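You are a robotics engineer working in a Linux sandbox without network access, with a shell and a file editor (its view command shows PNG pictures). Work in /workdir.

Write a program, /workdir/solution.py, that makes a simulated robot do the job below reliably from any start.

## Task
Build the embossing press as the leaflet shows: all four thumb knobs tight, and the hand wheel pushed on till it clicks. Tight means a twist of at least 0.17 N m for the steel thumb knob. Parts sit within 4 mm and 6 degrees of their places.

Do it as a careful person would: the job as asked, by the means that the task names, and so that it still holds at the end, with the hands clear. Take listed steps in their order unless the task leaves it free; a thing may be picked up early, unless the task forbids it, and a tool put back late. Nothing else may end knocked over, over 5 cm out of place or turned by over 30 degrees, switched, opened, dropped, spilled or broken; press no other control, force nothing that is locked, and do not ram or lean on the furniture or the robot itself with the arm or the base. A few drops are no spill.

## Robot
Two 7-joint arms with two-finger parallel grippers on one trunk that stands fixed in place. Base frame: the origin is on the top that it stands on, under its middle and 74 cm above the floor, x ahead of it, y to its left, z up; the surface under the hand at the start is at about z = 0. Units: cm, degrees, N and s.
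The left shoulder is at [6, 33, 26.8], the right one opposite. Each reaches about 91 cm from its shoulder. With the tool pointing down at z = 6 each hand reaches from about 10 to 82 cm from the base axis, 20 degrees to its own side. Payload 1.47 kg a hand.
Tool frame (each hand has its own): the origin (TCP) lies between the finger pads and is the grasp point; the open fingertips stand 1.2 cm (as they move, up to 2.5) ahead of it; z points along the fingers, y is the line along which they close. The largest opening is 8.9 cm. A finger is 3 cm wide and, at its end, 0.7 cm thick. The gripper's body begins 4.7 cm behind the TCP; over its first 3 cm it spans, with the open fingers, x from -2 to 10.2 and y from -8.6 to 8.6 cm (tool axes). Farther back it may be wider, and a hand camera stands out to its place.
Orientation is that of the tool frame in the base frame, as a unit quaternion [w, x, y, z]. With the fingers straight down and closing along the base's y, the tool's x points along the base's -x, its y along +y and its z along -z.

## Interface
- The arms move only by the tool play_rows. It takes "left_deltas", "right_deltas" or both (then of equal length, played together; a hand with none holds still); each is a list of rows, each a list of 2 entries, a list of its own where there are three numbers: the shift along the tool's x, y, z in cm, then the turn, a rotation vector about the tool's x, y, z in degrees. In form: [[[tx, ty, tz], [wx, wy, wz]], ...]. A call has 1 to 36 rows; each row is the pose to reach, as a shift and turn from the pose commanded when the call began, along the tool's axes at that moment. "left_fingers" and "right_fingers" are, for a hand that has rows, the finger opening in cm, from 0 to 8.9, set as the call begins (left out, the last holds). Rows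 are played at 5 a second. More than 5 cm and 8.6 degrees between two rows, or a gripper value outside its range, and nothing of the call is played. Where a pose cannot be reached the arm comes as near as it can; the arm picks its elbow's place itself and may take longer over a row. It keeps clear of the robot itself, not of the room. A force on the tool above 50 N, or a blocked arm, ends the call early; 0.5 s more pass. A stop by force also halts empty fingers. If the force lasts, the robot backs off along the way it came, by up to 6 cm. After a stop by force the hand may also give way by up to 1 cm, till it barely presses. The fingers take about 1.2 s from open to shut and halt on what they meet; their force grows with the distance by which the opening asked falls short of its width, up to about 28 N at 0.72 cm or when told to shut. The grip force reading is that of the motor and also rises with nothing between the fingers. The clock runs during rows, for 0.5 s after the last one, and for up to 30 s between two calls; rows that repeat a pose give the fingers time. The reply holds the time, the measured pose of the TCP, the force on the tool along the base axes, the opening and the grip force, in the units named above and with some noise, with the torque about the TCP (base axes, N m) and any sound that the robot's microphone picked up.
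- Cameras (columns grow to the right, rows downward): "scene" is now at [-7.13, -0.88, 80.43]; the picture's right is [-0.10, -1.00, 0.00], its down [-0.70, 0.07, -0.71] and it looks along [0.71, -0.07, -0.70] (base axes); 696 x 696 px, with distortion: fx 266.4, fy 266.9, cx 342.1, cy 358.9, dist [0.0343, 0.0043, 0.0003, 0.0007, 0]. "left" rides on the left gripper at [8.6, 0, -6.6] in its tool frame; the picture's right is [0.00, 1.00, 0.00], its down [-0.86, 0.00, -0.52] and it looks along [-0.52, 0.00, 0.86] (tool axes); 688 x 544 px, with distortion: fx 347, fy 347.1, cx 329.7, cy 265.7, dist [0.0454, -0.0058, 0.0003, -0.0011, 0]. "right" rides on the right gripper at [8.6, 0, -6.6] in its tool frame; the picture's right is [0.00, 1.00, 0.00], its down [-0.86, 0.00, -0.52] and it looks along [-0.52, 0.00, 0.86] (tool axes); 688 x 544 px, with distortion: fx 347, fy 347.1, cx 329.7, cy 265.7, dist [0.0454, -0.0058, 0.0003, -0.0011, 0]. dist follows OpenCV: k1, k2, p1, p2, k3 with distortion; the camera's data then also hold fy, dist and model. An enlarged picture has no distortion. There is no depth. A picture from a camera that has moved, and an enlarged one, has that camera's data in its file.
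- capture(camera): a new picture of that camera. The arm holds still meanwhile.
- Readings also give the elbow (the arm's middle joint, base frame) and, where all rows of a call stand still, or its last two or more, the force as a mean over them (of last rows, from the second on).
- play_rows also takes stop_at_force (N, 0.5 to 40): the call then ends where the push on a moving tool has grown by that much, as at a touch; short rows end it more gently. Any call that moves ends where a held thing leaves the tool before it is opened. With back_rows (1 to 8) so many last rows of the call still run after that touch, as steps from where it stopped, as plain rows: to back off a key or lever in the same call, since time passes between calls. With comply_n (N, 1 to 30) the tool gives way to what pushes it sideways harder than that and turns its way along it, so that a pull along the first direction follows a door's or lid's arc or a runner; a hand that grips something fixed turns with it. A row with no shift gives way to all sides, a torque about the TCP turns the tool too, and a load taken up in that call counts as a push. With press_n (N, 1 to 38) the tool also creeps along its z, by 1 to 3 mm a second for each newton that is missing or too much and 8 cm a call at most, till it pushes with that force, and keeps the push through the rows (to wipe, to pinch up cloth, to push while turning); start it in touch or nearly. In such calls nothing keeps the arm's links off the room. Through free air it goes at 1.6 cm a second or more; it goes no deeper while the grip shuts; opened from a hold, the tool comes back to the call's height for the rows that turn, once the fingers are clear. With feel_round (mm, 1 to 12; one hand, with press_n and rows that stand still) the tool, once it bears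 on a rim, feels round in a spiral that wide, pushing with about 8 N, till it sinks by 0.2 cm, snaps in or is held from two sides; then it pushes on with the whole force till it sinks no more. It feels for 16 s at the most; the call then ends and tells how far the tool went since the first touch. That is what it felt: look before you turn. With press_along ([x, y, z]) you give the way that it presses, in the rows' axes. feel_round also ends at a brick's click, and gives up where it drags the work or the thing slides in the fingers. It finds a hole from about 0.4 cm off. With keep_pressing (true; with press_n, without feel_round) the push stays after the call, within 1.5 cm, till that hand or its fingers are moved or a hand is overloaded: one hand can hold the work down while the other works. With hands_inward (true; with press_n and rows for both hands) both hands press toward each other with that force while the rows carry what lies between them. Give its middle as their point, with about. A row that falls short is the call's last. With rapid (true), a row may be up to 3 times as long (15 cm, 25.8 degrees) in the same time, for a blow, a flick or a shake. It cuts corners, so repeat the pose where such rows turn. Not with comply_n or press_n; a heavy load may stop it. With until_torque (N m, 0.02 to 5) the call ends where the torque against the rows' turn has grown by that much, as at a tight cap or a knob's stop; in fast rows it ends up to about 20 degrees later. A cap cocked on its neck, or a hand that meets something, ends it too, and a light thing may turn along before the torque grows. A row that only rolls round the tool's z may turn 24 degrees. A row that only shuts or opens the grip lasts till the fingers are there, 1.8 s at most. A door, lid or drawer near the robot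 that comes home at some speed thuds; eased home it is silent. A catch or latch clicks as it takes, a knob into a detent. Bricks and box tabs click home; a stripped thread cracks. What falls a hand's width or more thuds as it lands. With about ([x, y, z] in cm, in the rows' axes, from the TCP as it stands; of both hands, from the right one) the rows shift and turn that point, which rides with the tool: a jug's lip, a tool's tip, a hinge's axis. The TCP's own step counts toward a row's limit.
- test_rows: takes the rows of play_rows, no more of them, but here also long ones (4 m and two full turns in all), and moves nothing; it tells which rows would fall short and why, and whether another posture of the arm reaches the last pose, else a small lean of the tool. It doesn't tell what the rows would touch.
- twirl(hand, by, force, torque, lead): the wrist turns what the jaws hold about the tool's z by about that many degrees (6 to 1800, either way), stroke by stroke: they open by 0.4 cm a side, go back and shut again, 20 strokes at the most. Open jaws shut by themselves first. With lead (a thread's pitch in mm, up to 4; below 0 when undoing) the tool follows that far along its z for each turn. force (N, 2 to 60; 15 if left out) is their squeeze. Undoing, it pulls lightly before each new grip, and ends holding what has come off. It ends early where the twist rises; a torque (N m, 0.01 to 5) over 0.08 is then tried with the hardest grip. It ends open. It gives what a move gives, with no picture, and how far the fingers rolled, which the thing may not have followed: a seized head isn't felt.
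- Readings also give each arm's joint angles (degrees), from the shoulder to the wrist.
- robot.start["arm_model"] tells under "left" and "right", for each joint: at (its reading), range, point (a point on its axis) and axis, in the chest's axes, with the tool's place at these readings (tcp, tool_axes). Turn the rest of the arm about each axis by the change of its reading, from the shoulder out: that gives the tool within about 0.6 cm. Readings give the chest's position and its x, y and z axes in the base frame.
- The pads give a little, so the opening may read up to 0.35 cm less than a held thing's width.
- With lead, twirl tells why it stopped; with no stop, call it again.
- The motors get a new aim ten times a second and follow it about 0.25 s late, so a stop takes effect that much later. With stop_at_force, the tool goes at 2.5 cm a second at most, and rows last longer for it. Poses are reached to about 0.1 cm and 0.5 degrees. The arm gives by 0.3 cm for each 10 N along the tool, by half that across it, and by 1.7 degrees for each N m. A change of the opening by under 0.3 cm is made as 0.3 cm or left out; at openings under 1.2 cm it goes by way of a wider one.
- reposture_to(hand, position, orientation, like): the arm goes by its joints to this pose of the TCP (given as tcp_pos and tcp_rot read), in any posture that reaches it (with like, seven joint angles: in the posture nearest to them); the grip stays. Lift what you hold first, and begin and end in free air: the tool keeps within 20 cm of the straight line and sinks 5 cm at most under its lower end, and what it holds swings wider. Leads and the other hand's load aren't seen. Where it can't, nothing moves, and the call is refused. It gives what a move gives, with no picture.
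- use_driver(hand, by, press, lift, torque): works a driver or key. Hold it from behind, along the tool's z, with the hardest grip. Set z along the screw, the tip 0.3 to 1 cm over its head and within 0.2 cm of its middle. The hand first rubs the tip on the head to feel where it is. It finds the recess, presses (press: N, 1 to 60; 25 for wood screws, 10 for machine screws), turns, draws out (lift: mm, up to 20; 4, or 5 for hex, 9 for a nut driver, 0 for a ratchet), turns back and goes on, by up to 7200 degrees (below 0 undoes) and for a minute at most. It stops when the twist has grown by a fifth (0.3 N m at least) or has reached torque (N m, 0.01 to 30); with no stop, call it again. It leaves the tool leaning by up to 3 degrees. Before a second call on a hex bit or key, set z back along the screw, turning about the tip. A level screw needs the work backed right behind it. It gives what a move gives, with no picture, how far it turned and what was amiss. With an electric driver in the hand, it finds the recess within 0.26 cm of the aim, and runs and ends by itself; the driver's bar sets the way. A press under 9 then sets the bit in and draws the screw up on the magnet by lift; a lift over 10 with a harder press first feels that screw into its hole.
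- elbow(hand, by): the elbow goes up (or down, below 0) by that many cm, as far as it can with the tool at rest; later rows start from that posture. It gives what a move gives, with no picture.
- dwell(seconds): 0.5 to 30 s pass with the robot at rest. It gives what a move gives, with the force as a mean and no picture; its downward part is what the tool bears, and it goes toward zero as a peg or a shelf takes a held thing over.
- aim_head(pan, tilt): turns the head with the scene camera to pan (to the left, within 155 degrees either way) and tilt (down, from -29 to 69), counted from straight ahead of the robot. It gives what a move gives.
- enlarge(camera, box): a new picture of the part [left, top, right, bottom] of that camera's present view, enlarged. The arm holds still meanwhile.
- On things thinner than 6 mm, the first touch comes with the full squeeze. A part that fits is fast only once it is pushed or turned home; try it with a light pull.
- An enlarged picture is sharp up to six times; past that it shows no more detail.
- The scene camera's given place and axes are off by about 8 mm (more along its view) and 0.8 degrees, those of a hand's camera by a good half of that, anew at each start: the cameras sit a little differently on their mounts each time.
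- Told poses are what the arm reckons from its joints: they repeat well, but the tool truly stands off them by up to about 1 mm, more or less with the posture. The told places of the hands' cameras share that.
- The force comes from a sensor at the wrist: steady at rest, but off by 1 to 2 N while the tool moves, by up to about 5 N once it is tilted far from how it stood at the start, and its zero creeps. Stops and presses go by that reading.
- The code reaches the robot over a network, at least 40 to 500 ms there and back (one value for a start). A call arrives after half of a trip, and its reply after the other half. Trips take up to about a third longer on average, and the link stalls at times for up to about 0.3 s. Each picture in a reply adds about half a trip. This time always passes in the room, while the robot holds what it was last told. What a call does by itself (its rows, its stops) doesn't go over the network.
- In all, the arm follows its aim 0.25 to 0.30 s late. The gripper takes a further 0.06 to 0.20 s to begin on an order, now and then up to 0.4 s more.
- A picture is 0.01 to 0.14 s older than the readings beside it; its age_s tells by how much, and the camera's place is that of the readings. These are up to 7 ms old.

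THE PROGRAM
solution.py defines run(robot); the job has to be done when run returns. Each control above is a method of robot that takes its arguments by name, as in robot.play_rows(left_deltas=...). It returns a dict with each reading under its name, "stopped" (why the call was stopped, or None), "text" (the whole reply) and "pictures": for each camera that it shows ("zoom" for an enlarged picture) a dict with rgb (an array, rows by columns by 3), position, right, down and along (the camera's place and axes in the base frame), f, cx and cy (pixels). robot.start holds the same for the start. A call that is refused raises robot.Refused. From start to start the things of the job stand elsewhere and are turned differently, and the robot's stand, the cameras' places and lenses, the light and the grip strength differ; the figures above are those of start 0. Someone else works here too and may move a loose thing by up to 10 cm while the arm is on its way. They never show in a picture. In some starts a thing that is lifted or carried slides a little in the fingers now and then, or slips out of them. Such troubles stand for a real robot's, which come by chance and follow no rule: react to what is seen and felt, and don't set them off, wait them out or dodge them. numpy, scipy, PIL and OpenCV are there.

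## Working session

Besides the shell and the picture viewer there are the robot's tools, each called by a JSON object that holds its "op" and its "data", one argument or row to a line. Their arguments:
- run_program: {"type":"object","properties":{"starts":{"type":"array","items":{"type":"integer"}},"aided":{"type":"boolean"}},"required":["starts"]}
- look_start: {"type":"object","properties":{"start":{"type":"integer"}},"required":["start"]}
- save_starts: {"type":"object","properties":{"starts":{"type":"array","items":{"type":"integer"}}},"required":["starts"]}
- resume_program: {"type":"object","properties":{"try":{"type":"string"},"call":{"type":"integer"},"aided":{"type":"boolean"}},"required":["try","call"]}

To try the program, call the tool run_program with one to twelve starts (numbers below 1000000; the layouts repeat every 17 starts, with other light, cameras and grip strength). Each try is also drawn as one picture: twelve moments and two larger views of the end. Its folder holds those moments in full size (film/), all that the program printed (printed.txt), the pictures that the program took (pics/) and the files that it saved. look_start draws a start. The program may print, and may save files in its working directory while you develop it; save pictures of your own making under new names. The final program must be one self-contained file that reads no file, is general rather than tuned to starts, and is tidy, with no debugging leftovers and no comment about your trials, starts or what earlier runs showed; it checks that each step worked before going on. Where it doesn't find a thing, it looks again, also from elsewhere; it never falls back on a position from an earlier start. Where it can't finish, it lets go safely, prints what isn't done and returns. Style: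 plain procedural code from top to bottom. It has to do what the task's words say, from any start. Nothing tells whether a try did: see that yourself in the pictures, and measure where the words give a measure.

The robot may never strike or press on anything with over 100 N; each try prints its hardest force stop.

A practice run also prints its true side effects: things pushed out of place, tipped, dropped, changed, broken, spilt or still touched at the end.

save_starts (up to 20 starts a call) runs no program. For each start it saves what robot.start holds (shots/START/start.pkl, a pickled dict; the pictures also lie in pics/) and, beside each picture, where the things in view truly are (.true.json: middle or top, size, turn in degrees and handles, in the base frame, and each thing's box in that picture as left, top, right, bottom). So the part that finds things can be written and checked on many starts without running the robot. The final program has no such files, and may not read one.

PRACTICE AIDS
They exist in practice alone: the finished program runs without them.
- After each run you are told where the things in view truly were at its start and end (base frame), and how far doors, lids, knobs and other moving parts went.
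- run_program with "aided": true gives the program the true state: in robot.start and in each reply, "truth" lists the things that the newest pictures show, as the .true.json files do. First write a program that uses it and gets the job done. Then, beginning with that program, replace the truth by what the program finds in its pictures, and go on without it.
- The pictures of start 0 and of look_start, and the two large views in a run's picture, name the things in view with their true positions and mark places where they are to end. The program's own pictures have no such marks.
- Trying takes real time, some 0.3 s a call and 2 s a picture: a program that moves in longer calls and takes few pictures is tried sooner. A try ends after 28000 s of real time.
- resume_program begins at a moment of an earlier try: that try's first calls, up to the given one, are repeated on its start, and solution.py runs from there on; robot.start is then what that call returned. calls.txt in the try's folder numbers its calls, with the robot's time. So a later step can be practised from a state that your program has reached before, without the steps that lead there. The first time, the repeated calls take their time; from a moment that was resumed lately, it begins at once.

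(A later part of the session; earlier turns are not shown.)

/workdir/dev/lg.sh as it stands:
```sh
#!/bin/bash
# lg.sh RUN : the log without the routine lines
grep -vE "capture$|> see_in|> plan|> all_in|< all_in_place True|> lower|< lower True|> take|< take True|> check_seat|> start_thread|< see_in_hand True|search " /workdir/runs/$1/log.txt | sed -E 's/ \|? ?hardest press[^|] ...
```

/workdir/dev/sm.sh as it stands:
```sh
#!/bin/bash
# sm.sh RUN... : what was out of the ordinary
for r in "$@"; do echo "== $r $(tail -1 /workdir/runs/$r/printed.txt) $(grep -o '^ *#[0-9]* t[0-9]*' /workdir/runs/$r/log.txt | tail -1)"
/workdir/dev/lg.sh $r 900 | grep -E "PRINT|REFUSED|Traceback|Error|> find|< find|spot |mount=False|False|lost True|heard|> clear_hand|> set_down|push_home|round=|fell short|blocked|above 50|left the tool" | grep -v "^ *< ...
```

{"op": "run_program", "data": {
  "starts": [51,52,55,60,63,66],
  "aided": true
}}

```text
start 51: the program ran to its end; ended at 1616 s after 585 calls; force stops 0; side effects: ep feed1 on the floor; ep bridge was dropped, not set down; ep high0 was dropped, not set down; ep feed1 was dropped, not set down; pressed on wally- with the arm or base; picture: runs/018_start51/film.png
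truly, at the start (base frame, cm): lower bearing block middle [55.0, -16.5, 2.8], turned 90.0 degrees; tall bearing block middle [55.0, -22.5, 3.2], turned 90.0 degrees; pressure block middle [55.0, -28.5, 2.1], turned 90.0 degrees; feed table middle [57.0, -5.5, 3.7], turned 90.0 degrees; lower bearing block middle [55.0, 20.5, 2.8], turned 90.0 degrees; tall bearing block middle [55.0, 26.5, 3.2], turned 90.0 degrees; pressure block middle [55.0, 32.5, 2.1], turned 90.0 degrees; feed table middle [57.0, 9.5, 3.7], turned 90.0 degrees; steel roller middle [44.1, -25.2, 3.9], turned 180.0 degrees; rubber roller middle [37.1, -24.4, 3.9], turned 180.0 degrees; press bridge middle [36.0, 25.5, 3.2], turned 90.0 degrees; gear guard middle [55.0, -34.5, 5.5], turned 90.0 degrees; steel thumb knob middle [45.5, 18.5, 2.4], turned 90.0 degrees; steel thumb knob middle [45.5, 24.1, 2.4], turned 90.0 degrees; steel thumb knob middle [45.5, 29.7, 2.4], turned 90.0 degrees; steel thumb knob middle [45.5, 35.3, 2.4], turned 90.0 degrees
truly, at the end (base frame, cm): lower bearing block middle [55.0, -16.5, 2.8], turned 90.0 degrees; tall bearing block middle [53.4, -22.8, 3.2], turned -90.0 degrees; pressure block middle [55.0, -28.5, 2.1], turned 90.0 degrees; feed table middle [57.0, -5.5, 3.7], turned 90.0 degrees; lower bearing block middle [55.0, 20.5, 2.8], turned 90.0 degrees; tall bearing block middle [55.0, 26.4, 3.2], turned 91.0 degrees; pressure block middle [56.2, 32.6, 2.1], turned -87.0 degrees; steel roller middle [44.1, -25.2, 3.9], turned 180.0 degrees; rubber roller middle [37.1, -24.4, 3.9], turned 180.0 degrees; press bridge middle [34.4, 22.5, 3.2], turned 97.0 degrees; gear guard middle [55.0, -34.5, 5.5], turned 90.0 degrees; steel thumb knob middle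 [45.5, 18.5, 2.4], turned 91.0 degrees; steel thumb knob middle [45.7, 21.2, 2.6], turned 72.0 degrees; steel thumb knob middle [45.5, 29.7, 2.4], turned 90.0 degrees; steel thumb knob middle [45.5, 35.3, 2.4], turned 90.0 degrees; hand wheel middle [57.3, 10.8, 3.0], turned 164.0 degrees
TEST thumb knob TROUBLE the thumb knob was not found
TEST tall block ([ 55. -20.   3.] tilt 0)  w7.2 t0 ([ 53. -23.   3.] tilt 0)  w2.2 t0 OK seen True
TEST feed table TROUBLE the feed table was not found
TEST hand wheel ([54. 58.  2.] tilt 0)  w5.56 t10 ([57. 11.  3.] tilt 0)  w5.56 t0 OK seen True
TEST bridge ([34. 22.  2.] tilt 0)  w2.0 t0 OK seen True
TEST pressure block ([56. 33.  2.] tilt 0)  w7.2 t0 OK seen True
The press is built.
calls 585 real 2014 cpu 649

start 52: the program ran to its end; ended at 833 s after 328 calls; force stops 0; side effects: pressed on wally- with the arm or base; picture: runs/018_start52/film.png
truly, at the start (base frame, cm): lower bearing block middle [55.0, -26.5, 2.8], turned 90.0 degrees; tall bearing block middle [55.0, -32.5, 3.2], turned 90.0 degrees; pressure block middle [55.0, -38.5, 2.1], turned 90.0 degrees; feed table middle [57.0, -15.5, 3.7], turned 90.0 degrees; lower bearing block middle [55.0, 10.5, 2.8], turned 90.0 degrees; tall bearing block middle [55.0, 16.5, 3.2], turned 90.0 degrees; pressure block middle [55.0, 22.5, 2.1], turned 90.0 degrees; feed table middle [57.0, -0.5, 3.7], turned 90.0 degrees; steel roller middle [44.1, -35.2, 3.9], turned 180.0 degrees; rubber roller middle [37.1, -34.4, 3.9], turned 180.0 degrees; press bridge middle [36.0, 15.5, 3.2], turned 90.0 degrees; gear guard middle [55.0, -44.5, 5.5], turned 90.0 degrees; steel thumb knob middle [45.5, 8.5, 2.4], turned 90.0 degrees; steel thumb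 knob middle [45.5, 14.1, 2.4], turned 90.0 degrees; steel thumb knob middle [45.5, 19.7, 2.4], turned 90.0 degrees; steel thumb knob middle [45.5, 25.3, 2.4], turned 90.0 degrees
truly, at the end (base frame, cm): lower bearing block middle [55.0, -26.5, 2.8], turned 90.0 degrees; tall bearing block middle [50.3, -33.3, 3.2], turned 98.0 degrees; pressure block middle [55.0, -38.5, 2.1], turned 90.0 degrees; feed table middle [57.0, -15.5, 3.7], turned 90.0 degrees; lower bearing block middle [55.0, 10.5, 2.8], turned 90.0 degrees; tall bearing block middle [55.0, 16.5, 3.2], turned 90.0 degrees; pressure block middle [55.0, 22.5, 2.1], turned 90.0 degrees; feed table middle [56.6, 2.7, 3.7], turned 89.0 degrees; steel roller middle [44.1, -35.2, 3.9], turned 180.0 degrees; rubber roller middle [36.8, -31.4, 4.7], turned 10.0 degrees; press bridge middle [36.0, 15.5, 3.2], turned 90.0 degrees; gear guard middle [55.0, -44.5, 5.5], turned 90.0 degrees; steel thumb knob middle [45.5, 8.5, 2.4], turned 89.0 degrees; steel thumb knob middle [47.5, 14.9, 2.4], turned 176.0 degrees; steel thumb knob middle [45.5, 19.7, 2.4], turned 90.0 degrees; steel thumb knob middle [45.5, 25.3, 2.4], turned 90.0 degrees
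TEST tall block ([ 50. -33.   3.] tilt 0)  w2.2 t0 OK seen True
TEST feed table ([56.  3.  4.] tilt 0)  w5.6 t0 OK seen True
TEST thumb knob ([45. 12.  3.] tilt 55)  w2.42 t26 ([47. 15.  2.] tilt 0)  w2.42 t0 OK seen True
TEST rubber roller ([ 37. -33.   5.] tilt 82)  w2.8 t8 OK seen True
TEST no grip lower block
hand wheel: the place to set the part down was not reached
hand wheel: the place to set the part down was not reached
TEST hand wheel ([56. 26.  4.] tilt 41)  w5.56 t33 MISS the place to set the part down was not reached ([56. 26.  4.] tilt 42)  w5.56 t33 ([54. 26.  3.] tilt 0)  w5.56 t0 OK seen True
The press is built.
calls 325 real 1049 cpu 237

start 55: the program ran to its end; ended at 1478 s after 622 calls; force stops 0; side effects: pressed on wally- with the arm or base; picture: runs/018_start55/film.png
truly, at the start (base frame, cm): lower bearing block middle [55.0, -26.5, 2.8], turned 90.0 degrees; tall bearing block middle [55.0, -32.5, 3.2], turned 90.0 degrees; pressure block middle [55.0, -38.5, 2.1], turned 90.0 degrees; feed table middle [57.0, -15.5, 3.7], turned 90.0 degrees; lower bearing block middle [55.0, 10.5, 2.8], turned 90.0 degrees; tall bearing block middle [55.0, 16.5, 3.2], turned 90.0 degrees; pressure block middle [55.0, 22.5, 2.1], turned 90.0 degrees; feed table middle [57.0, -0.5, 3.7], turned 90.0 degrees; steel roller middle [44.1, -35.2, 3.9], turned 180.0 degrees; rubber roller middle [37.1, -34.4, 3.9], turned 180.0 degrees; press bridge middle [36.0, 15.5, 3.2], turned 90.0 degrees; gear guard middle [55.0, -44.5, 5.5], turned 90.0 degrees; steel thumb knob middle [45.5, 8.5, 2.4], turned 90.0 degrees; steel thumb knob middle [45.5, 14.1, 2.4], turned 90.0 degrees; steel thumb knob middle [45.5, 19.7, 2.4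], turned 90.0 degrees; steel thumb knob middle [45.5, 25.3, 2.4], turned 90.0 degrees
truly, at the end (base frame, cm): lower bearing block middle [55.0, -26.5, 2.8], turned 90.0 degrees; tall bearing block middle [51.6, -32.1, 3.2], turned 90.0 degrees; pressure block middle [55.0, -38.5, 2.1], turned 90.0 degrees; feed table middle [57.0, -15.5, 3.7], turned 90.0 degrees; lower bearing block middle [55.5, 9.3, 2.8], turned -89.0 degrees; tall bearing block middle [55.0, 16.5, 3.2], turned 90.0 degrees; pressure block middle [55.0, 22.5, 2.1], turned 90.0 degrees; feed table middle [55.5, -1.1, 3.7], turned -90.0 degrees; steel roller middle [44.1, -35.2, 3.9], turned 180.0 degrees; rubber roller middle [18.9, -31.7, 1.5], turned -6.0 degrees; press bridge middle [36.0, 15.5, 3.2], turned 90.0 degrees; gear guard middle [55.0, -44.5, 5.5], turned 90.0 degrees; steel thumb knob middle [45.5, 8.5, 2.4], turned 90.0 degrees; steel thumb knob middle [45.5, 14.1, 2.4], turned 90.0 degrees; steel thumb knob middle [47.6, 18.5, 2.4], turned -76.0 degrees; steel thumb knob middle [45.5, 25.3, 2.4], turned 90.0 degrees
TEST tall block ([ 56. -33.   3.] tilt 90)  w7.2 t40 NOT TAKEN ([ 56. -33.   3.] tilt 91)  w7.2 t40 NOT TAKEN ([ 56. -33.   3.] tilt 90)  w7.2 t0 ([ 53. -33.   3.] tilt 90)  w7.2 t30 ([ 52. -32.   3.] tilt 0)  w2.2 t0 OK seen True
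TEST feed table ([57. -2.  4.] tilt 61)  w8 t10 ([56.  5.  4.] tilt 60)  w0.6 t60 ([56. -1.  4.] tilt 0)  w5.6 t0 OK seen True
TEST thumb knob ([46. 17.  3.] tilt 55)  w2.42 t13 ([48. 19.  2.] tilt 0)  w2.42 t0 OK seen True
TEST rubber roller TROUBLE the rubber roller was not found
TEST lower block ([56. 12.  3.] tilt 89)  w7.2 t20 ([56.  9.  3.] tilt 0)  w2.2 t0 OK seen True
TEST hand wheel ([56. 33.  2.] tilt 152)  w5.56 t10 ([54. 27.  4.] tilt 90)  w5.56 t30 ([39. 26.  3.] tilt 0)  w5.56 t0 OK seen True
The press is built.
calls 622 real 1735 cpu 428

start 60: the program ran to its end; ended at 1581 s after 634 calls; force stops 0; side effects: none; picture: runs/018_start60/film.png
truly, at the start (base frame, cm): lower bearing block middle [55.0, -6.5, 2.8], turned 90.0 degrees; tall bearing block middle [55.0, -12.5, 3.2], turned 90.0 degrees; pressure block middle [55.0, -18.5, 2.1], turned 90.0 degrees; feed table middle [57.0, 4.5, 3.7], turned 90.0 degrees; lower bearing block middle [55.0, 30.5, 2.8], turned 90.0 degrees; tall bearing block middle [55.0, 36.5, 3.2], turned 90.0 degrees; pressure block middle [55.0, 42.5, 2.1], turned 90.0 degrees; feed table middle [57.0, 19.5, 3.7], turned 90.0 degrees; steel roller middle [44.1, -15.2, 3.9], turned 180.0 degrees; rubber roller middle [37.1, -14.4, 3.9], turned 180.0 degrees; press bridge middle [36.0, 35.5, 3.2], turned 90.0 degrees; gear guard middle [55.0, -24.5, 5.5], turned 90.0 degrees; steel thumb knob middle [45.5, 28.5, 2.4], turned 90.0 degrees; steel thumb knob middle [45.5, 34.1, 2.4], turned 90.0 degrees; steel thumb knob middle [45.5, 39.7, 2.4], turned 90.0 degrees; steel thumb knob middle [45.5, 45.3, 2.4], turned 90.0 degrees
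truly, at the end (base frame, cm): lower bearing block middle [55.0, -6.5, 2.8], turned 90.0 degrees; tall bearing block middle [53.6, -12.8, 2.6], turned -178.0 degrees; pressure block middle [55.0, -18.5, 2.1], turned 90.0 degrees; feed table middle [57.0, 4.5, 3.7], turned 90.0 degrees; lower bearing block middle [54.0, 29.1, 2.8], turned 91.0 degrees; tall bearing block middle [55.0, 36.5, 3.2], turned 90.0 degrees; pressure block middle [55.0, 42.5, 2.1], turned 90.0 degrees; feed table middle [52.0, 15.2, 3.8], turned 88.0 degrees; steel roller middle [44.1, -15.2, 3.9], turned 180.0 degrees; rubber roller middle [28.6, -11.2, 1.5], turned -6.0 degrees; press bridge middle [36.0, 35.5, 3.2], turned 90.0 degrees; gear guard middle [55.0, -24.5, 5.5], turned 90.0 degrees; steel thumb knob middle [47.7, 26.6, 2.4], turned 148.0 degrees; steel thumb knob middle [45.5, 34.1, 2.4], turned 90.0 degrees; steel thumb knob middle [45.5, 39.7, 2.4], turned 90.0 degrees; steel thumb knob middle [45.5, 45.3, 2.4], turned 90.0 degrees
TEST tall block ([ 53. -16.   3.] tilt 90)  w7.2 t0 ([ 54. -13.   3.] tilt 90)  w7.2 t0 ([ 54. -13.   3.] tilt 90)  w7.2 t0 ([ 54. -13.   3.] tilt 90)  w7.2 t0 ([ 54. -13.   3.] tilt 90)  w7.2 t0 ([ 54. -13.   3.] tilt 90)  w7.2 t0 ([ 54. -13.   3.] tilt 90)  w7.2 t0
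TEST feed table ([52. 15.  4.] tilt 45)  w0.4 t45 NOT TAKEN ([52. 15.  4.] tilt 45)  w0.4 t45 NOT TAKEN ([52. 15.  4.] tilt 45)  w0.4 t45 NOT TAKEN ([52. 15.  4.] tilt 45)  w0.4 t45 NOT TAKEN ([52. 15.  4.] tilt 45)  w0.4 t45 NOT TAKEN ([52. 15.  4.] tilt 45)  w0.4 t45 NOT TAKEN ([52. 15.  4.] tilt 45)  w0.4 t45 NOT TAKEN
TEST thumb knob ([42. 28.  3.] tilt 56)  w2.42 t6 ([48. 27.  2.] tilt 0)  w2.42 t0 OK seen True
TEST rubber roller ([ 29. -13.   2.] tilt 91) TROUBLE the rubber roller lies where it cannot be gripped
TEST lower block ([54. 29.  3.] tilt 0)  w2.2 t0 OK seen True
TEST hand wheel ([51. 58.  1.] tilt 180)  w5.56 t20 ([58. 23.  4.] tilt 90)  w5.56 t20 ([52. 47.  4.] tilt 90)  w5.56 t40 ([58. 23.  3.] tilt 0)  w5.56 t0 OK seen True
The press is built.
calls 627 real 1799 cpu 375

start 63: the program ran to its end; ended at 1060 s after 424 calls; force stops 0; side effects: none; picture: runs/018_start63/film.png
truly, at the start (base frame, cm): lower bearing block middle [55.0, -6.5, 2.8], turned 90.0 degrees; tall bearing block middle [55.0, -12.5, 3.2], turned 90.0 degrees; pressure block middle [55.0, -18.5, 2.1], turned 90.0 degrees; feed table middle [57.0, 4.5, 3.7], turned 90.0 degrees; lower bearing block middle [55.0, 30.5, 2.8], turned 90.0 degrees; tall bearing block middle [55.0, 36.5, 3.2], turned 90.0 degrees; pressure block middle [55.0, 42.5, 2.1], turned 90.0 degrees; feed table middle [57.0, 19.5, 3.7], turned 90.0 degrees; steel roller middle [44.1, -15.2, 3.9], turned 180.0 degrees; rubber roller middle [37.1, -14.4, 3.9], turned 180.0 degrees; press bridge middle [36.0, 35.5, 3.2], turned 90.0 degrees; gear guard middle [55.0, -24.5, 5.5], turned 90.0 degrees; steel thumb knob middle [45.5, 28.5, 2.4], turned 90.0 degrees; steel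 thumb knob middle [45.5, 34.1, 2.4], turned 90.0 degrees; steel thumb knob middle [45.5, 39.7, 2.4], turned 90.0 degrees; steel thumb knob middle [45.5, 45.3, 2.4], turned 90.0 degrees
truly, at the end (base frame, cm): lower bearing block middle [55.0, -6.5, 2.8], turned 90.0 degrees; tall bearing block middle [53.7, -11.9, 3.2], turned 90.0 degrees; pressure block middle [55.0, -18.5, 2.1], turned 90.0 degrees; feed table middle [57.0, 4.5, 3.7], turned 90.0 degrees; lower bearing block middle [55.0, 30.5, 2.8], turned 90.0 degrees; tall bearing block middle [55.0, 36.5, 3.2], turned 90.0 degrees; pressure block middle [55.0, 42.4, 2.1], turned 87.0 degrees; feed table middle [57.2, 20.9, 3.7], turned 90.0 degrees; steel roller middle [44.1, -15.2, 3.9], turned 180.0 degrees; rubber roller middle [37.1, -14.4, 3.9], turned 180.0 degrees; press bridge middle [38.7, 39.1, 3.2], turned 94.0 degrees; gear guard middle [55.0, -24.5, 5.5], turned 90.0 degrees; steel thumb knob middle [45.5, 28.5, 2.4], turned 90.0 degrees; steel thumb knob middle [45.5, 34.1, 2.4], turned 90.0 degrees; steel thumb knob middle [44.1, 43.2, 2.7], turned 170.0 degrees; steel thumb knob middle [45.5, 45.3, 2.4], turned 90.0 degrees
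TEST thumb knob TROUBLE the thumb knob was not found
TEST tall block ([ 54. -12.   3.] tilt 0)  w2.2 t0 OK seen True
TEST feed table ([52. 18.  4.] tilt 60)  w8 t10 ([55. 25.  4.] tilt 60)  w0.6 t60 ([57. 21.  4.] tilt 0)  w5.6 t0 OK seen True
TEST hand wheel ([58. 45.  4.] tilt 44)  w5.56 t11 ([47. 41.  3.] tilt 0)  w5.56 t0 OK seen True
TEST bridge ([39. 39.  2.] tilt 0)  w2.0 t0 OK seen True
TEST no grip pressure block
The press is built.
calls 424 real 1426 cpu 400

start 66: the program ran to its end; ended at 1042 s after 388 calls; force stops 0; side effects: pressed on wally- with the arm or base; picture: runs/018_start66/film.png
truly, at the start (base frame, cm): lower bearing block middle [55.0, -26.5, 2.8], turned 90.0 degrees; tall bearing block middle [55.0, -32.5, 3.2], turned 90.0 degrees; pressure block middle [55.0, -38.5, 2.1], turned 90.0 degrees; feed table middle [57.0, -15.5, 3.7], turned 90.0 degrees; lower bearing block middle [55.0, 10.5, 2.8], turned 90.0 degrees; tall bearing block middle [55.0, 16.5, 3.2], turned 90.0 degrees; pressure block middle [55.0, 22.5, 2.1], turned 90.0 degrees; feed table middle [57.0, -0.5, 3.7], turned 90.0 degrees; steel roller middle [44.1, -35.2, 3.9], turned 180.0 degrees; rubber roller middle [37.1, -34.4, 3.9], turned 180.0 degrees; press bridge middle [36.0, 15.5, 3.2], turned 90.0 degrees; gear guard middle [55.0, -44.5, 5.5], turned 90.0 degrees; steel thumb knob middle [45.5, 8.5, 2.4], turned 90.0 degrees; steel thumb knob middle [45.5, 14.1, 2.4], turned 90.0 degrees; steel thumb knob middle [45.5, 19.7, 2.4], turned 90.0 degrees; steel thumb knob middle [45.5, 25.3, 2.4], turned 90.0 degrees
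truly, at the end (base frame, cm): lower bearing block middle [55.0, -26.5, 2.8], turned 90.0 degrees; tall bearing block middle [55.0, -32.5, 3.2], turned 90.0 degrees; pressure block middle [55.0, -38.5, 2.1], turned 90.0 degrees; feed table middle [55.5, -15.0, 3.7], turned 90.0 degrees; lower bearing block middle [55.0, 10.5, 2.8], turned 90.0 degrees; tall bearing block middle [55.6, 16.1, 3.2], turned 90.0 degrees; pressure block middle [54.3, 21.3, 2.1], turned 90.0 degrees; feed table middle [57.0, -0.5, 3.7], turned 90.0 degrees; steel roller middle [44.1, -35.2, 3.9], turned 180.0 degrees; rubber roller middle [37.1, -34.4, 3.9], turned 180.0 degrees; press bridge middle [35.8, 15.8, 3.2], turned 89.0 degrees; gear guard middle [55.0, -44.5, 5.5], turned 90.0 degrees; steel thumb knob middle [45.5, 8.5, 2.4], turned 90.0 degrees; steel thumb knob middle [46.1, 13.6, 2.7], turned -143.0 degrees; steel thumb knob middle [45.5, 19.7, 2.4], turned 90.0 degrees; steel thumb knob middle [45.5, 25.3, 2.4], turned 90.0 degrees
TEST thumb knob TROUBLE the thumb knob was not found
TEST tall block ([56. 16.  3.] tilt 0)  w2.2 t0 OK seen True
TEST feed table ([ 52. -14.   4.] tilt 45)  w0.6 t50 ([ 55. -15.   4.] tilt 0)  w5.6 t0 OK seen True
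TEST not taken hand wheel
TEST bridge ([36. 16.  2.] tilt 0)  w2.0 t0 OK seen True
TEST pressure block ([54. 21.  2.] tilt 0)  w7.2 t0 OK seen True
The press is built.
calls 388 real 1346 cpu 395
```

```bash
cd /workdir/dev; W=230 ./sm.sh 018_start52 | grep -vE "lost True|heard: thud$" | head -50; ls /workdir/runs/018_start52; tail -5 /workdir/runs/018_start52/printed.txt | cut -c1-300
```

```text
== 018_start52 calls 325 real 1049 cpu 237 #325 t833
#49 t112 r deltas=12 -> [54.88 -32.06 18.03] F[-0.3 -0.8 -0.9] e[0.16 0.1 0.13] | the right upper arm leant on something, up to 48 N | : the arm was blocked (upper arm on something outside)
> clear_hand tall block
 #52 t119 r deltas=5 -> [55.17 -31.97 18.36] F[-0.3 -0.9 -1.1] e[-3.35 -0.49 -3.18] | the right upper arm leant on something, up to 56 N | : the arm was blocked (upper arm on something outside)
> find tall block STATE 52
 #54 t122 r reposture_to -> [55.23 -31.96 22.26] F[-0.3 -0.8 -0.3] the right upper arm leant on something, up to 51 N | stopped (right hand): the arm was blocked (upper arm on something outside)
 spot [57, 59, 61, 63] tall block share 0.93 [50.21 -33.27 1.56] r[-0.07 0.12 8.27] cpu 37
< find seat None [50.22 -33.27 1.5] r[0. 0. 8.27] tilt 0 err[-0.08 0.03 -0.] tilt 0
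PRINT TEST tall block ([50. -33. 3.] tilt 0) w2.2 t0 OK seen True
#86 t195 l deltas=13 -> [56.42 -0.62 17.53] F[-0.5 -0.4 -0.8] e[0.49 0.25 -0.84] | the left upper arm leant on something, up to 35 N | : the arm was blocked (upper arm on something outside)
> clear_hand feed table
> find feed table STATE 89
 spot [96] feed table share 0.91 [56.45 2.67 1.71] r[0.09 0.51 178.63] cpu 43
< find seat None [56.45 2.69 1.5] r[0. 0. 178.63] tilt 0 err[-0.15 -0.01 0.] tilt 0
PRINT TEST feed table ([56. 3. 4.] tilt 0) w5.6 t0 OK seen True
> clear_hand thumb knob
> find thumb knob STATE 121
 spot [124, 126, 128, 130, 132] thumb knob share 0.49 [30.94 9.74 2.14] r[-52.46 -43.42 80.28] cpu 66
 spot [134, 136, 138, 140, 142] thumb knob share 0.51 [45.87 11.67 3.55] r[81.63 -111.6 -63.35] cpu 88
 spot [144, 146, 148, 150, 152] thumb knob share 0.67 [44.12 12.37 2.17] r[51.72 28.89 69.04] cpu 112
< find seat None [44.12 12.37 2.15] r[51.72 28.89 69.04] tilt 55 err[-0.04 0.09 0.03] tilt 55
< plan thumb knob mount=False left w2.42 wide 3.8 tilt 26 held [0.3 0. 3.4] r[-74.76 129.5 -22.41] cpu 115
> set_down thumb knob
> find thumb knob STATE 167
 spot [171, 173, 175, 177, 179] thumb knob share 0.73 [47.48 14.81 1.57] r[-1.17 -3.76 -177.4] cpu 119
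< find seat None [47.49 14.85 1.5] r[-0. -0. -177.46] tilt 0 err[-0.01 0.05 -0.05] tilt 0
PRINT TEST thumb knob ([45. 12. 3.] tilt 55) w2.42 t26 ([47. 15. 2.] tilt 0) w2.42 t0 OK seen True
> clear_hand rubber roller
> find rubber roller STATE 205
 #206 t508 r reposture_to -> [33.39 -33.02 21.79] F[0. 0.5 0.2] the right upper arm leant on something, up to 259 N | stopped (right hand): the arm was blocked (upper arm on something outside)
 spot [209, 211, 213, 215] rubber roller share 0.80 [36.79 -31.56 4.73] r[-81.61 1.68 -1.66] cpu 131
< find seat None [36.79 -31.56 4.76] r[-81.61 1.68 -1.66] tilt 82 err[-0.01 0.06 0.08] tilt 81
PRINT TEST rubber roller ([37. -33. 5.] tilt 82) w2.8 t8 OK seen True
PRINT TEST no grip lower block
> clear_hand hand wheel
> find hand wheel STATE 241
 spot [244, 246, 248, 250, 252] hand wheel share 0.89 [55.31 26.92 2.41] r[39.14 20.16 66.72] cpu 148
< find seat None [55.31 26.92 2.43] r[39.14 20.16 66.72] tilt 41 
< plan hand wheel mount=False left w5.56 wide 7.0 tilt 33 held [-2.43 -0. 2.09] r[-57.21 99.1 -39.5] cpu 180
> set_down hand wheel
 REFUSED reposture_to a move was refused: it found no way there; nothing moved
> clear_hand hand wheel
 > set_down hand wheel
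 REFUSED reposture_to a move was refused: it found no way there; nothing moved
 PRINT hand wheel: the place to set the part down was not reached
 > set_down hand wheel
 REFUSED reposture_to a move was refused: it found no way there; nothing moved
 PRINT hand wheel: the place to set the part down was not reached
> find hand wheel STATE 272
 spot [276, 278, 280, 282, 284] hand wheel share 0.88 [55.35 27. 2.43] r[46.57 10.18 95.15] cpu 188
calls.txt
dbg.pkl
film
film.png
log.txt
pics
printed.txt
solution.py
hand wheel: the place to set the part down was not reached
hand wheel: the place to set the part down was not reached
TEST hand wheel ([56. 26.  4.] tilt 41)  w5.56 t33 MISS the place to set the part down was not reached ([56. 26.  4.] tilt 42)  w5.56 t33 ([54. 26.  3.] tilt 0)  w5.56 t0 OK seen True
The press is built.
calls 325 real 1049 cpu 237
```

View /workdir/runs/018_start52/film.png

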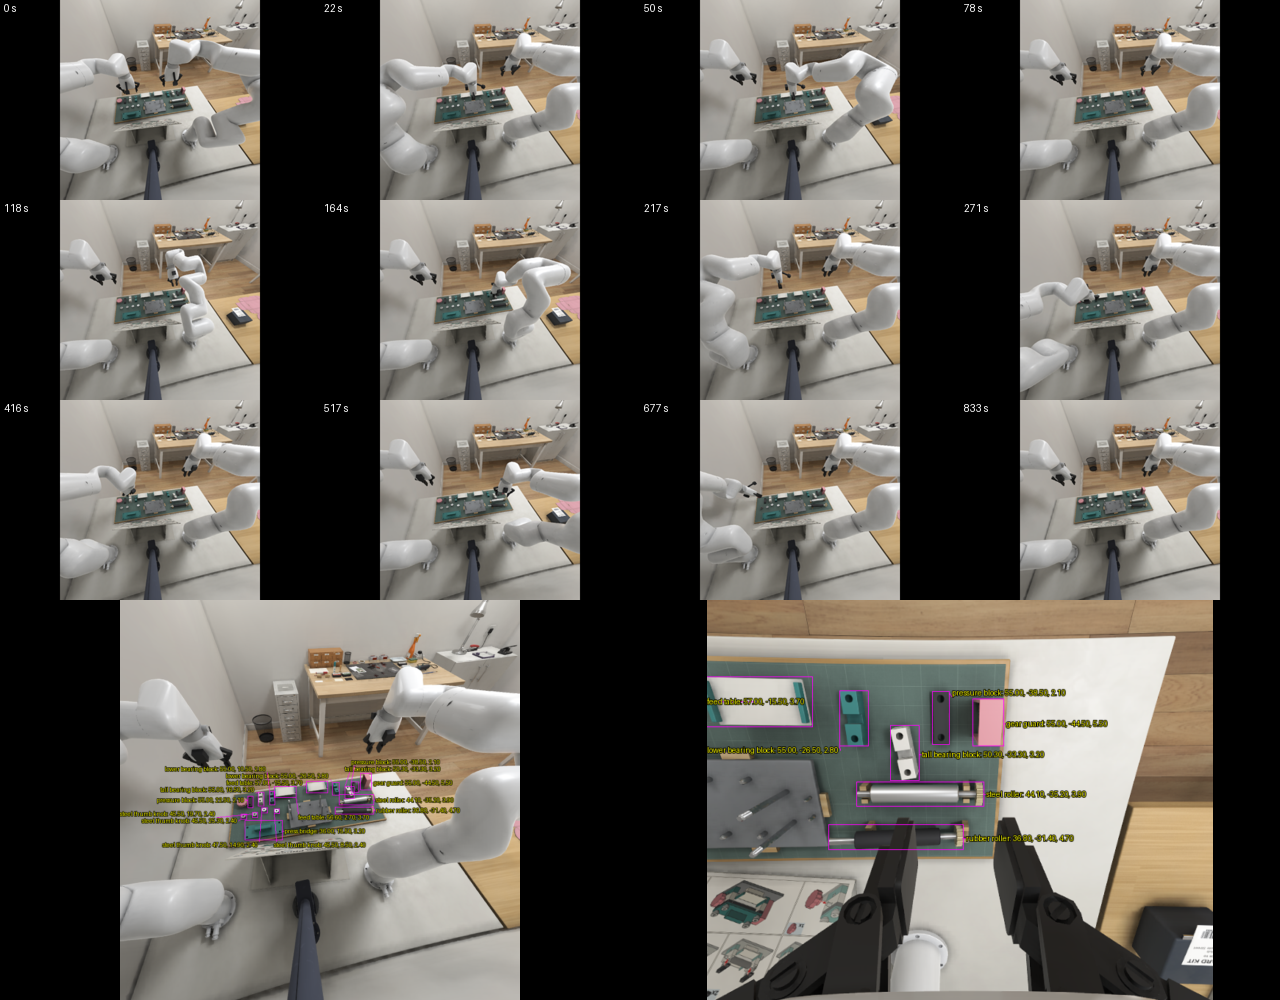

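```bash
cd /workdir/runs; for r in 018_*; do echo == $r; grep -B1 -E "leant" $r/log.txt | grep "#" | sed -E 's/ like=(\[[^]]*\])/ L\1/; s/ orientation=\[[^]]*\]//; s/ F\[.* j\[/ j[/; s/\[ +/[/g; s/ +/ /g; s/\| ?(stopped|: the arm).*//; s/hardest press[^|]*//' | cut -c1-260 | head -24; done; grep -l leant 01[5-7]*/log.txt
```

```text
== 018_start51
 #76 t186 l reposture_to position=[32.0, 24.46, 21.0] L[22.92, -57.37, -0.0, 167.68, -8.63, 53.35, 27.09] -> [32.14 24.12 20.53] rel[1.7 -15.3 -12.2] j[28 -54 -5 166 -13 54 18] el[-12. 43. 48.] the left upper arm leant on something, up to 67 N | | stops so far
 #166 t524 r reposture_to position=[51.0, -30.54, 32.0] L[8.0, -13.63, -4.06, 118.79, -1.81, 64.83, 4.58] -> [50.94 -30.56 32.03] rel[0.1 -10.2 -0.1] j[10 -14 -6 119 -2 64 5] el[4. -34. 56.] | stops so far: 1
 #167 t526 l reposture_to position=[32.0, 42.46, 21.0] L[8.0, -64.05, -31.43, 165.84, -29.02, 58.32, 0.53] -> [34.78 44.17 24.92] rel[2. -15.9 2.3] j[8 -53 -26 155 -23 59 0] el[-14. 38. 48.] the left forearm leant on something, up to 112 N | | stops so far: 2 
 #168 t529 l reposture_to position=[38.0, 42.46, 21.0] L[8.0, -27.82, -22.29, 144.36, -11.55, 62.15, 93.53] -> [38.02 42.42 20.97] rel[0.1 -0.1 100.1] j[8 -28 -22 144 -12 62 94] el[-3. 36. 55.] the left forearm leant on something, up to 14 N | | stops so far: 
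 #329 t958 l reposture_to position=[32.0, 24.46, 21.0] L[22.92, -57.37, -0.0, 167.68, -8.63, 53.35, 27.09] -> [32.91 23.88 22.05] rel[1.3 -16.9 -7.3] j[28 -53 -4 164 -13 55 24] el[-12. 43. 49.] the left upper arm leant on something, up to 34 N | | stops so far
 #370 t1098 l reposture_to position=[32.0, 42.46, 21.0] L[8.0, -64.05, -31.43, 165.84, -29.02, 58.32, 0.53] -> [35.38 44.52 23.04] rel[3.7 -13.6 -20.5] j[9 -49 -29 155 -23 57 -24] el[-12. 38. 50.] the left forearm leant on something, up to 51 N | | stops so fa
 #390 t1165 r reposture_to position=[32.0, -39.54, 21.0] L[8.0, -64.68, -24.84, 167.85, -24.07, 57.82, 3.16] -> [35.42 -41.12 23.02] rel[-3.1 -14.3 19.7] j[8 -50 -23 158 -19 56 -20] el[-13. -38. 49.] the right forearm leant on something, up to 45 N | | stops s
 #525 t1496 l reposture_to position=[29.0, 22.93, 21.0] L[30.9, -64.01, 0.0, 169.67, -10.65, 59.2, 35.15] -> [29.39 23.25 21.45] rel[2. -10.9 -7.2] j[28 -55 0 163 -8 63 24] el[-13. 43. 48.] the left upper arm leant on something, up to 195 N | | stops so far: 6
 #526 t1499 l reposture_to position=[35.0, 22.93, 21.0] L[19.11, -31.68, -0.0, 148.93, 0.0, 62.74, 119.12] -> [35.04 22.96 21.02] rel[0.1 0.1 100.1] j[19 -32 0 149 0 63 119] el[-4. 36. 54.] the left upper arm leant on something, up to 15 N | | stops so far: 6
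== 018_start52
#48 t108 r force=12 deltas=5 -> [54.89 -32.51 8.9 ] rel[0. 0.1 0. ] j[5 15 -5 123 2 42 -1] el[19. -32. 54.] e[-0. -0.03 0. ]
#49 t112 r deltas=12 -> [54.88 -32.06 18.03] rel[-6.6 46.6 0. ] j[5 53 -4 50 -2 124 1] el[32. -31. 40.] e[0.16 0.1 0.13] | the right upper arm leant on something, up to 48 N | | stops so far: 1 
#50 t115 r deltas=8 fingers=8.9 -> [54.92 -32. 18.11] rel[-6.7 46.2 0. ] j[5 53 -4 50 -2 124 1] el[32. -31. 40.] e[0.16 0.14 0.18] | the right upper arm leant on something, up to 42 N | heard: thud | | stops so far: 1
 #51 t118 r deltas=7 fingers=3.2 -> [54.89 -31.99 18.13] rel[-6.7 46.2 0.1] j[6 52 -4 50 -2 124 1] el[32. -31. 40.] e[-0.03 0.01 0.02] | the right upper arm leant on something, up to 43 N | | stops so far: 1
 #52 t119 r deltas=5 -> [55.17 -31.97 18.36] rel[-6.7 46.3 0.2] j[5 54 -4 48 -2 125 1] el[33. -31. 40.] e[-3.35 -0.49 -3.18] | the right upper arm leant on something, up to 56 N | | stops so far: 2 
 #53 t121 r deltas=3 -> [55.16 -31.94 22.13] rel[-6.7 46.1 0.1] j[5 55 -4 39 -2 132 0] el[33. -31. 39.] e[-0.01 0.02 0.14] | the right upper arm leant on something, up to 49 N | | stops so far: 2
 #54 t122 r reposture_to position=[47.07, -32.27, 21.0] L[8.0, -22.06, -6.8, 147.78, -4.98, 36.22, 4.83] -> [55.23 -31.96 22.26] rel[-6.7 45.9 0.1] j[5 55 -4 38 -2 132 0] el[33. -31. 39.] the right upper arm leant on something, up to 51 N | | stops so far: 3 
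 #55 t126 r reposture_to position=[53.07, -32.27, 21.0] L[8.0, 1.29, -7.16, 118.49, 0.18, 60.22, 100.73] -> [53.08 -32.25 21.03] rel[-0.1 -0.1 -99.9] j[9 1 -8 118 0 60 101] el[12. -33. 56.] the right upper arm leant on something, up to 53 N | | stops so far: 3
#85 t192 l force=12 deltas=5 -> [56.97 -0.48 9.41] rel[-0.1 0.3 -89.8] j[31 35 3 90 -2 55 -55] el[24. 22. 48.] e[-0.01 -0.04 0.04] | | stops so far: 3
#86 t195 l deltas=13 -> [56.42 -0.62 17.53] rel[20. 28. -85.8] j[43 65 -4 27 -16 113 -51] el[27. 14. 35.] e[0.49 0.25 -0.84] | the left upper arm leant on something, up to 35 N | | stops so far: 4 
#87 t198 l deltas=5 fingers=8.9 -> [56.41 -0.57 17.53] rel[20.1 28. -85.8] j[43 64 -4 27 -17 113 -51] el[27. 14. 35.] e[-0.01 0.05 0. ] | the left upper arm leant on something, up to 13 N | heard: thud | | stops so far: 4
 #88 t200 l deltas=5 fingers=6.1 -> [56.49 -0.55 17.46] rel[19.6 27.8 -85.8] j[43 64 -4 28 -16 112 -51] el[27. 14. 35.] e[0.08 0.02 -0.07] | the left upper arm leant on something, up to 9 N | | stops so far: 4
 #89 t201 l deltas=5 -> [56.45 -0.69 17.68] rel[19.7 27.6 -85.8] j[44 66 -7 25 -14 113 -52] el[27. 14. 34.] e[-0.42 2.43 -4.12] | the left upper arm leant on something, up to 14 N | | stops so far: 4
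 #90 t202 l deltas=3 -> [56.28 -0.53 18.62] rel[19.6 27.8 -85.8] j[43 67 -7 21 -14 116 -52] el[27. 14. 34.] e[-0.15 0.14 -3.39] | the left upper arm leant on something, up to 17 N | | stops so far: 4
 #206 t508 r reposture_to position=[31.21, -32.69, 21.0] L[8.0, -66.66, -6.83, 170.96, -8.99, 57.77, 7.89] -> [33.39 -33.02 21.79] rel[2.4 -8.2 -21.7] j[8 -49 -8 160 -6 61 27] el[-12. -36. 50.] the right upper arm leant on something, up to 259 N | | stops so f
== 018_start55
 #332 t716 r reposture_to position=[31.05, -33.57, 21.0] L[8.0, -67.63, -9.33, 171.09, -11.23, 58.56, 7.44] -> [33.55 -34.35 22.8 ] rel[-1.6 -9.1 -24.6] j[8 -49 -7 158 -11 63 32] el[-12. -36. 50.] the right upper arm leant on something, up to 85 N | | stops so
 #342 t749 r reposture_to position=[32.0, -29.22, 21.0] L[10.72, -62.28, 0.0, 169.75, -4.03, 54.89, 12.54] -> [34.26 -29.91 20.75] rel[-4. -10.9 39.2] j[10 -48 -2 162 -4 55 -29] el[-12. -36. 50.] the right upper arm leant on something, up to 71 N | | stops so 
 #351 t779 r reposture_to position=[32.0, -49.22, 21.0] L[8.0, -60.24, -43.21, 159.75, -35.59, 57.84, -7.04] -> [35.21 -46.08 22.67] rel[-5.7 -12.5 36.2] j[10 -49 -33 154 -26 58 -40] el[-12. -39. 50.] the right forearm leant on something, up to 29 N | | stops 
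 #422 t1008 l reposture_to position=[32.0, 32.78, 21.0] L[8.0, -63.9, -7.23, 170.12, -9.27, 55.85, 7.78] -> [36.05 31.95 23.6 ] rel[2.7 -15.1 -20. ] j[9 -49 -6 159 -7 55 -12] el[-12. 37. 50.] the left upper arm leant on something, up to 37 N | | stops so far: 
 #441 t1071 l reposture_to position=[51.0, 25.78, 32.0] L[9.91, -12.54, -0.0, 117.79, -1.89, 64.91, 10.56] -> [51. 25.75 32.01] rel[-0. -10.2 -0.2] j[9 -13 1 118 -2 65 10] el[5. 33. 56.] | stops so far: 4
 #442 t1073 r reposture_to position=[31.05, -33.57, 21.0] L[8.0, -67.63, -9.33, 171.09, -11.23, 58.56, 7.44] -> [34.81 -34.81 25. ] rel[1.3 -14.9 -0.2] j[8 -53 -11 158 -9 60 4] el[-14. -37. 49.] the right upper arm leant on something, up to 142 N | | stops so 
 #443 t1076 r reposture_to position=[37.05, -33.57, 21.0] L[8.0, -31.16, -8.17, 148.34, -4.76, 62.65, 103.19] -> [37.1 -33.53 21.05] rel[0.1 -0. -100.1] j[8 -31 -8 148 -5 63 103] el[-5. -35. 55.] the right upper arm leant on something, up to 54 N | | stops so 
 #451 t1103 r reposture_to position=[31.05, -33.57, 21.0] L[8.0, -67.63, -9.33, 171.09, -11.23, 58.56, 7.44] -> [34.11 -33.66 21.63] rel[-5.3 -9.6 56.5] j[8 -49 -9 160 -8 58 -51] el[-12. -36. 50.] the right upper arm leant on something, up to 36 N | | stops so
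 #460 t1133 r reposture_to position=[31.05, -33.57, 21.0] L[8.0, -67.63, -9.33, 171.09, -11.23, 58.56, 7.44] -> [32.92 -33.75 21.64] rel[-5.1 -9.6 55.9] j[8 -52 -9 162 -8 60 -51] el[-14. -36. 49.] the right upper arm leant on something, up to 45 N | | stops so
 #583 t1406 l reposture_to position=[54.41, 30.6, 22.0] L[8.0, 10.26, -19.44, 108.65, 32.95, 75.68, -112.27] -> [54.45 30.63 22.07] rel[-27.3 -19.5 -86. ] j[7 10 -18 108 33 76 -112] el[16. 33. 55.] the left upper arm leant on something, up to 9 N | | stops so 
 #598 t1436 l deltas=5 -> [36.81 24.09 21.94] rel[46.1 19.2 -128.3] j[35 -35 5 156 -43 62 -74] el[-4. 40. 54.] e[-0.09 0.02 -0.06] | | stops so far: 7
 #599 t1439 l reposture_to position=[33.69, 26.83, 21.0] L[15.68, -54.8, 0.0, 166.94, -6.2, 50.66, 18.87] -> [34.87 26.61 20.49] rel[3.8 -16.2 -10.9] j[17 -49 0 164 -9 49 11] el[-12. 38. 50.] the left upper arm leant on something, up to 73 N | | stops so far: 
== 018_start60
 #52 t115 r deltas=7 fingers=3.2 -> [54.41 -11.39 17.9 ] rel[-48.4 12.7 -0.2] j[41 49 -6 60 -27 111 36] el[26. -17. 42.] e[0. 0.01 0. ]
 #53 t117 r deltas=5 -> [55.45 -8.3 21.12] rel[-47.8 13. -0.7] j[44 66 -16 27 -20 126 26] el[28. -14. 34.] e[0.06 -0.6 0.01] | the right upper arm leant on something, up to 46 N | | stops so far: 1 
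 #265 t610 l deltas=5 fingers=6.1 -> [56.13 18.99 18.43] rel[-54.8 7.1 -83.6] j[-3 45 6 66 27 108 -87] el[30. 34. 44.] e[0. -0.01 0. ] | | stops so far: 1
 #266 t612 l deltas=5 -> [59.1 21.36 21.76] rel[-54.6 6.9 -83.7] j[-5 55 7 44 27 120 -83] el[33. 34. 39.] e[-0.06 0.02 0.12] | the left upper arm leant on something, up to 34 N | | stops so far: 1
 #267 t615 l reposture_to position=[48.89, 18.04, 21.0] L[21.27, -12.27, -0.0, 138.77, -10.71, 37.12, 28.91] -> [48.85 18.08 21. ] rel[0.1 -17.8 -0.2] j[20 -12 1 139 -10 37 28] el[5. 33. 57.] the left upper arm leant on something, up to 32 N | | stops so far: 
 #371 t952 l reposture_to position=[29.0, 22.22, 21.0] L[32.64, -62.66, 0.0, 169.22, -11.26, 58.63, 37.28] -> [30.5 22.48 21.82] rel[3.5 -15.2 -18.2] j[34 -56 -4 164 -15 60 20] el[-11. 45. 48.] the left upper arm leant on something, up to 23 N | | stops so far
 #380 t986 l reposture_to position=[32.0, 35.2, 21.0] L[8.0, -64.53, -13.96, 169.75, -15.08, 56.58, 6.31] -> [34.41 32.16 21.55] rel[4.4 -11.2 -45.9] j[13 -50 -10 161 -10 57 -36] el[-12. 38. 50.] the left upper arm leant on something, up to 35 N | | stops so f
== 018_start63
 #66 t147 l reposture_to position=[29.0, 22.28, 21.0] L[32.57, -62.72, 0.0, 169.2, -11.24, 58.7, 37.18] -> [30.39 22.84 21.54] rel[2.5 -15. -15.6] j[35 -57 -6 165 -15 60 22] el[-12. 46. 47.] the left upper arm leant on something, up to 49 N | | stops so far: 1
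 #86 t215 r reposture_to position=[51.0, -20.11, 32.0] L[17.33, -9.87, -0.0, 115.08, -3.26, 65.27, 18.44] -> [51.01 -20.16 32.02] rel[0.2 -10. -0.2] j[18 -10 -1 115 -3 65 19] el[6. -33. 57.] | stops so far: 1
 #87 t218 l reposture_to position=[32.0, 34.89, 21.0] L[8.0, -64.44, -13.04, 169.78, -14.29, 56.51, 6.51] -> [36.06 36.72 24.08] rel[-1. -15.5 0.3] j[8 -50 -15 158 -11 56 2] el[-13. 37. 50.] the left upper arm leant on something, up to 142 N | | stops so far: 
 #138 t402 l reposture_to position=[32.0, 52.89, 21.0] L[8.0, -56.51, -48.17, 155.7, -36.36, 56.44, -12.23] -> [36.11 49.21 22.57] rel[2.9 -15.6 -19.9] j[14 -49 -42 152 -30 55 -26] el[-12. 41. 49.] the left forearm leant on something, up to 50 N | | stops so f
 #401 t1013 l reposture_to position=[31.53, 35.31, 21.0] L[8.0, -66.23, -14.22, 170.19, -15.44, 57.85, 6.34] -> [33.94 35.65 21.09] rel[28.5 -3.9 -36.1] j[5 -47 9 163 -25 59 -14] el[-12. 34. 50.] the left upper arm leant on something, up to 48 N | | stops so f
== 018_start66
 #147 t452 r reposture_to position=[51.0, -39.17, 32.0] L[8.0, -13.29, -14.75, 118.07, -2.43, 64.88, -5.83] -> [50.96 -39.18 32.02] rel[0.1 -10.2 0. ] j[6 -14 -14 118 -2 65 -6] el[4. -34. 57.] 
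 #148 t456 l reposture_to position=[32.0, 33.83, 21.0] L[8.0, -64.13, -10.17, 169.99, -11.81, 56.11, 7.17] -> [36.48 33.97 24.5 ] rel[0.8 -16.2 1. ] j[8 -49 -8 158 -9 55 7] el[-12. 36. 50.] the left upper arm leant on something, up to 109 N | | stops so far: 1
 #177 t561 l reposture_to position=[51.0, 26.83, 32.0] L[8.47, -12.81, -0.0, 118.08, -1.62, 64.84, 9.05] -> [51.01 26.88 32.07] rel[-0. -9.8 0.1] j[10 -13 -2 118 -2 65 9] el[5. 33. 57.] | stops so far: 1
 #178 t564 r reposture_to position=[32.0, -28.17, 21.0] L[13.57, -61.38, -0.0, 169.42, -5.11, 54.54, 15.89] -> [35.88 -28.8 23.43] rel[0.6 -15.6 0.2] j[12 -49 -2 159 -5 54 12] el[-12. -37. 50.] the right upper arm leant on something, up to 124 N | | stops so f
 #329 t921 l reposture_to position=[29.81, 14.62, 21.0] L[45.55, -45.14, 0.0, 161.22, -16.21, 52.23, 54.23] -> [30.25 14.59 21.28] rel[3.1 -16.2 -5.1] j[43 -42 2 158 -14 54 47] el[-5. 44. 52.] the left forearm leant on something, up to 41 N | | stops so far: 3
 #330 t923 l reposture_to position=[35.81, 14.62, 21.0] L[31.62, -22.11, 0.0, 141.84, 0.0, 60.27, 131.64] -> [35.85 14.59 21.03] rel[0.3 -0. 100.2] j[29 -22 2 142 1 61 131] el[1. 36. 56.] the left forearm leant on something, up to 4 N | | stops so far: 3
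015_start17/log.txt
015_start29/log.txt
017_start22/log.txt
```

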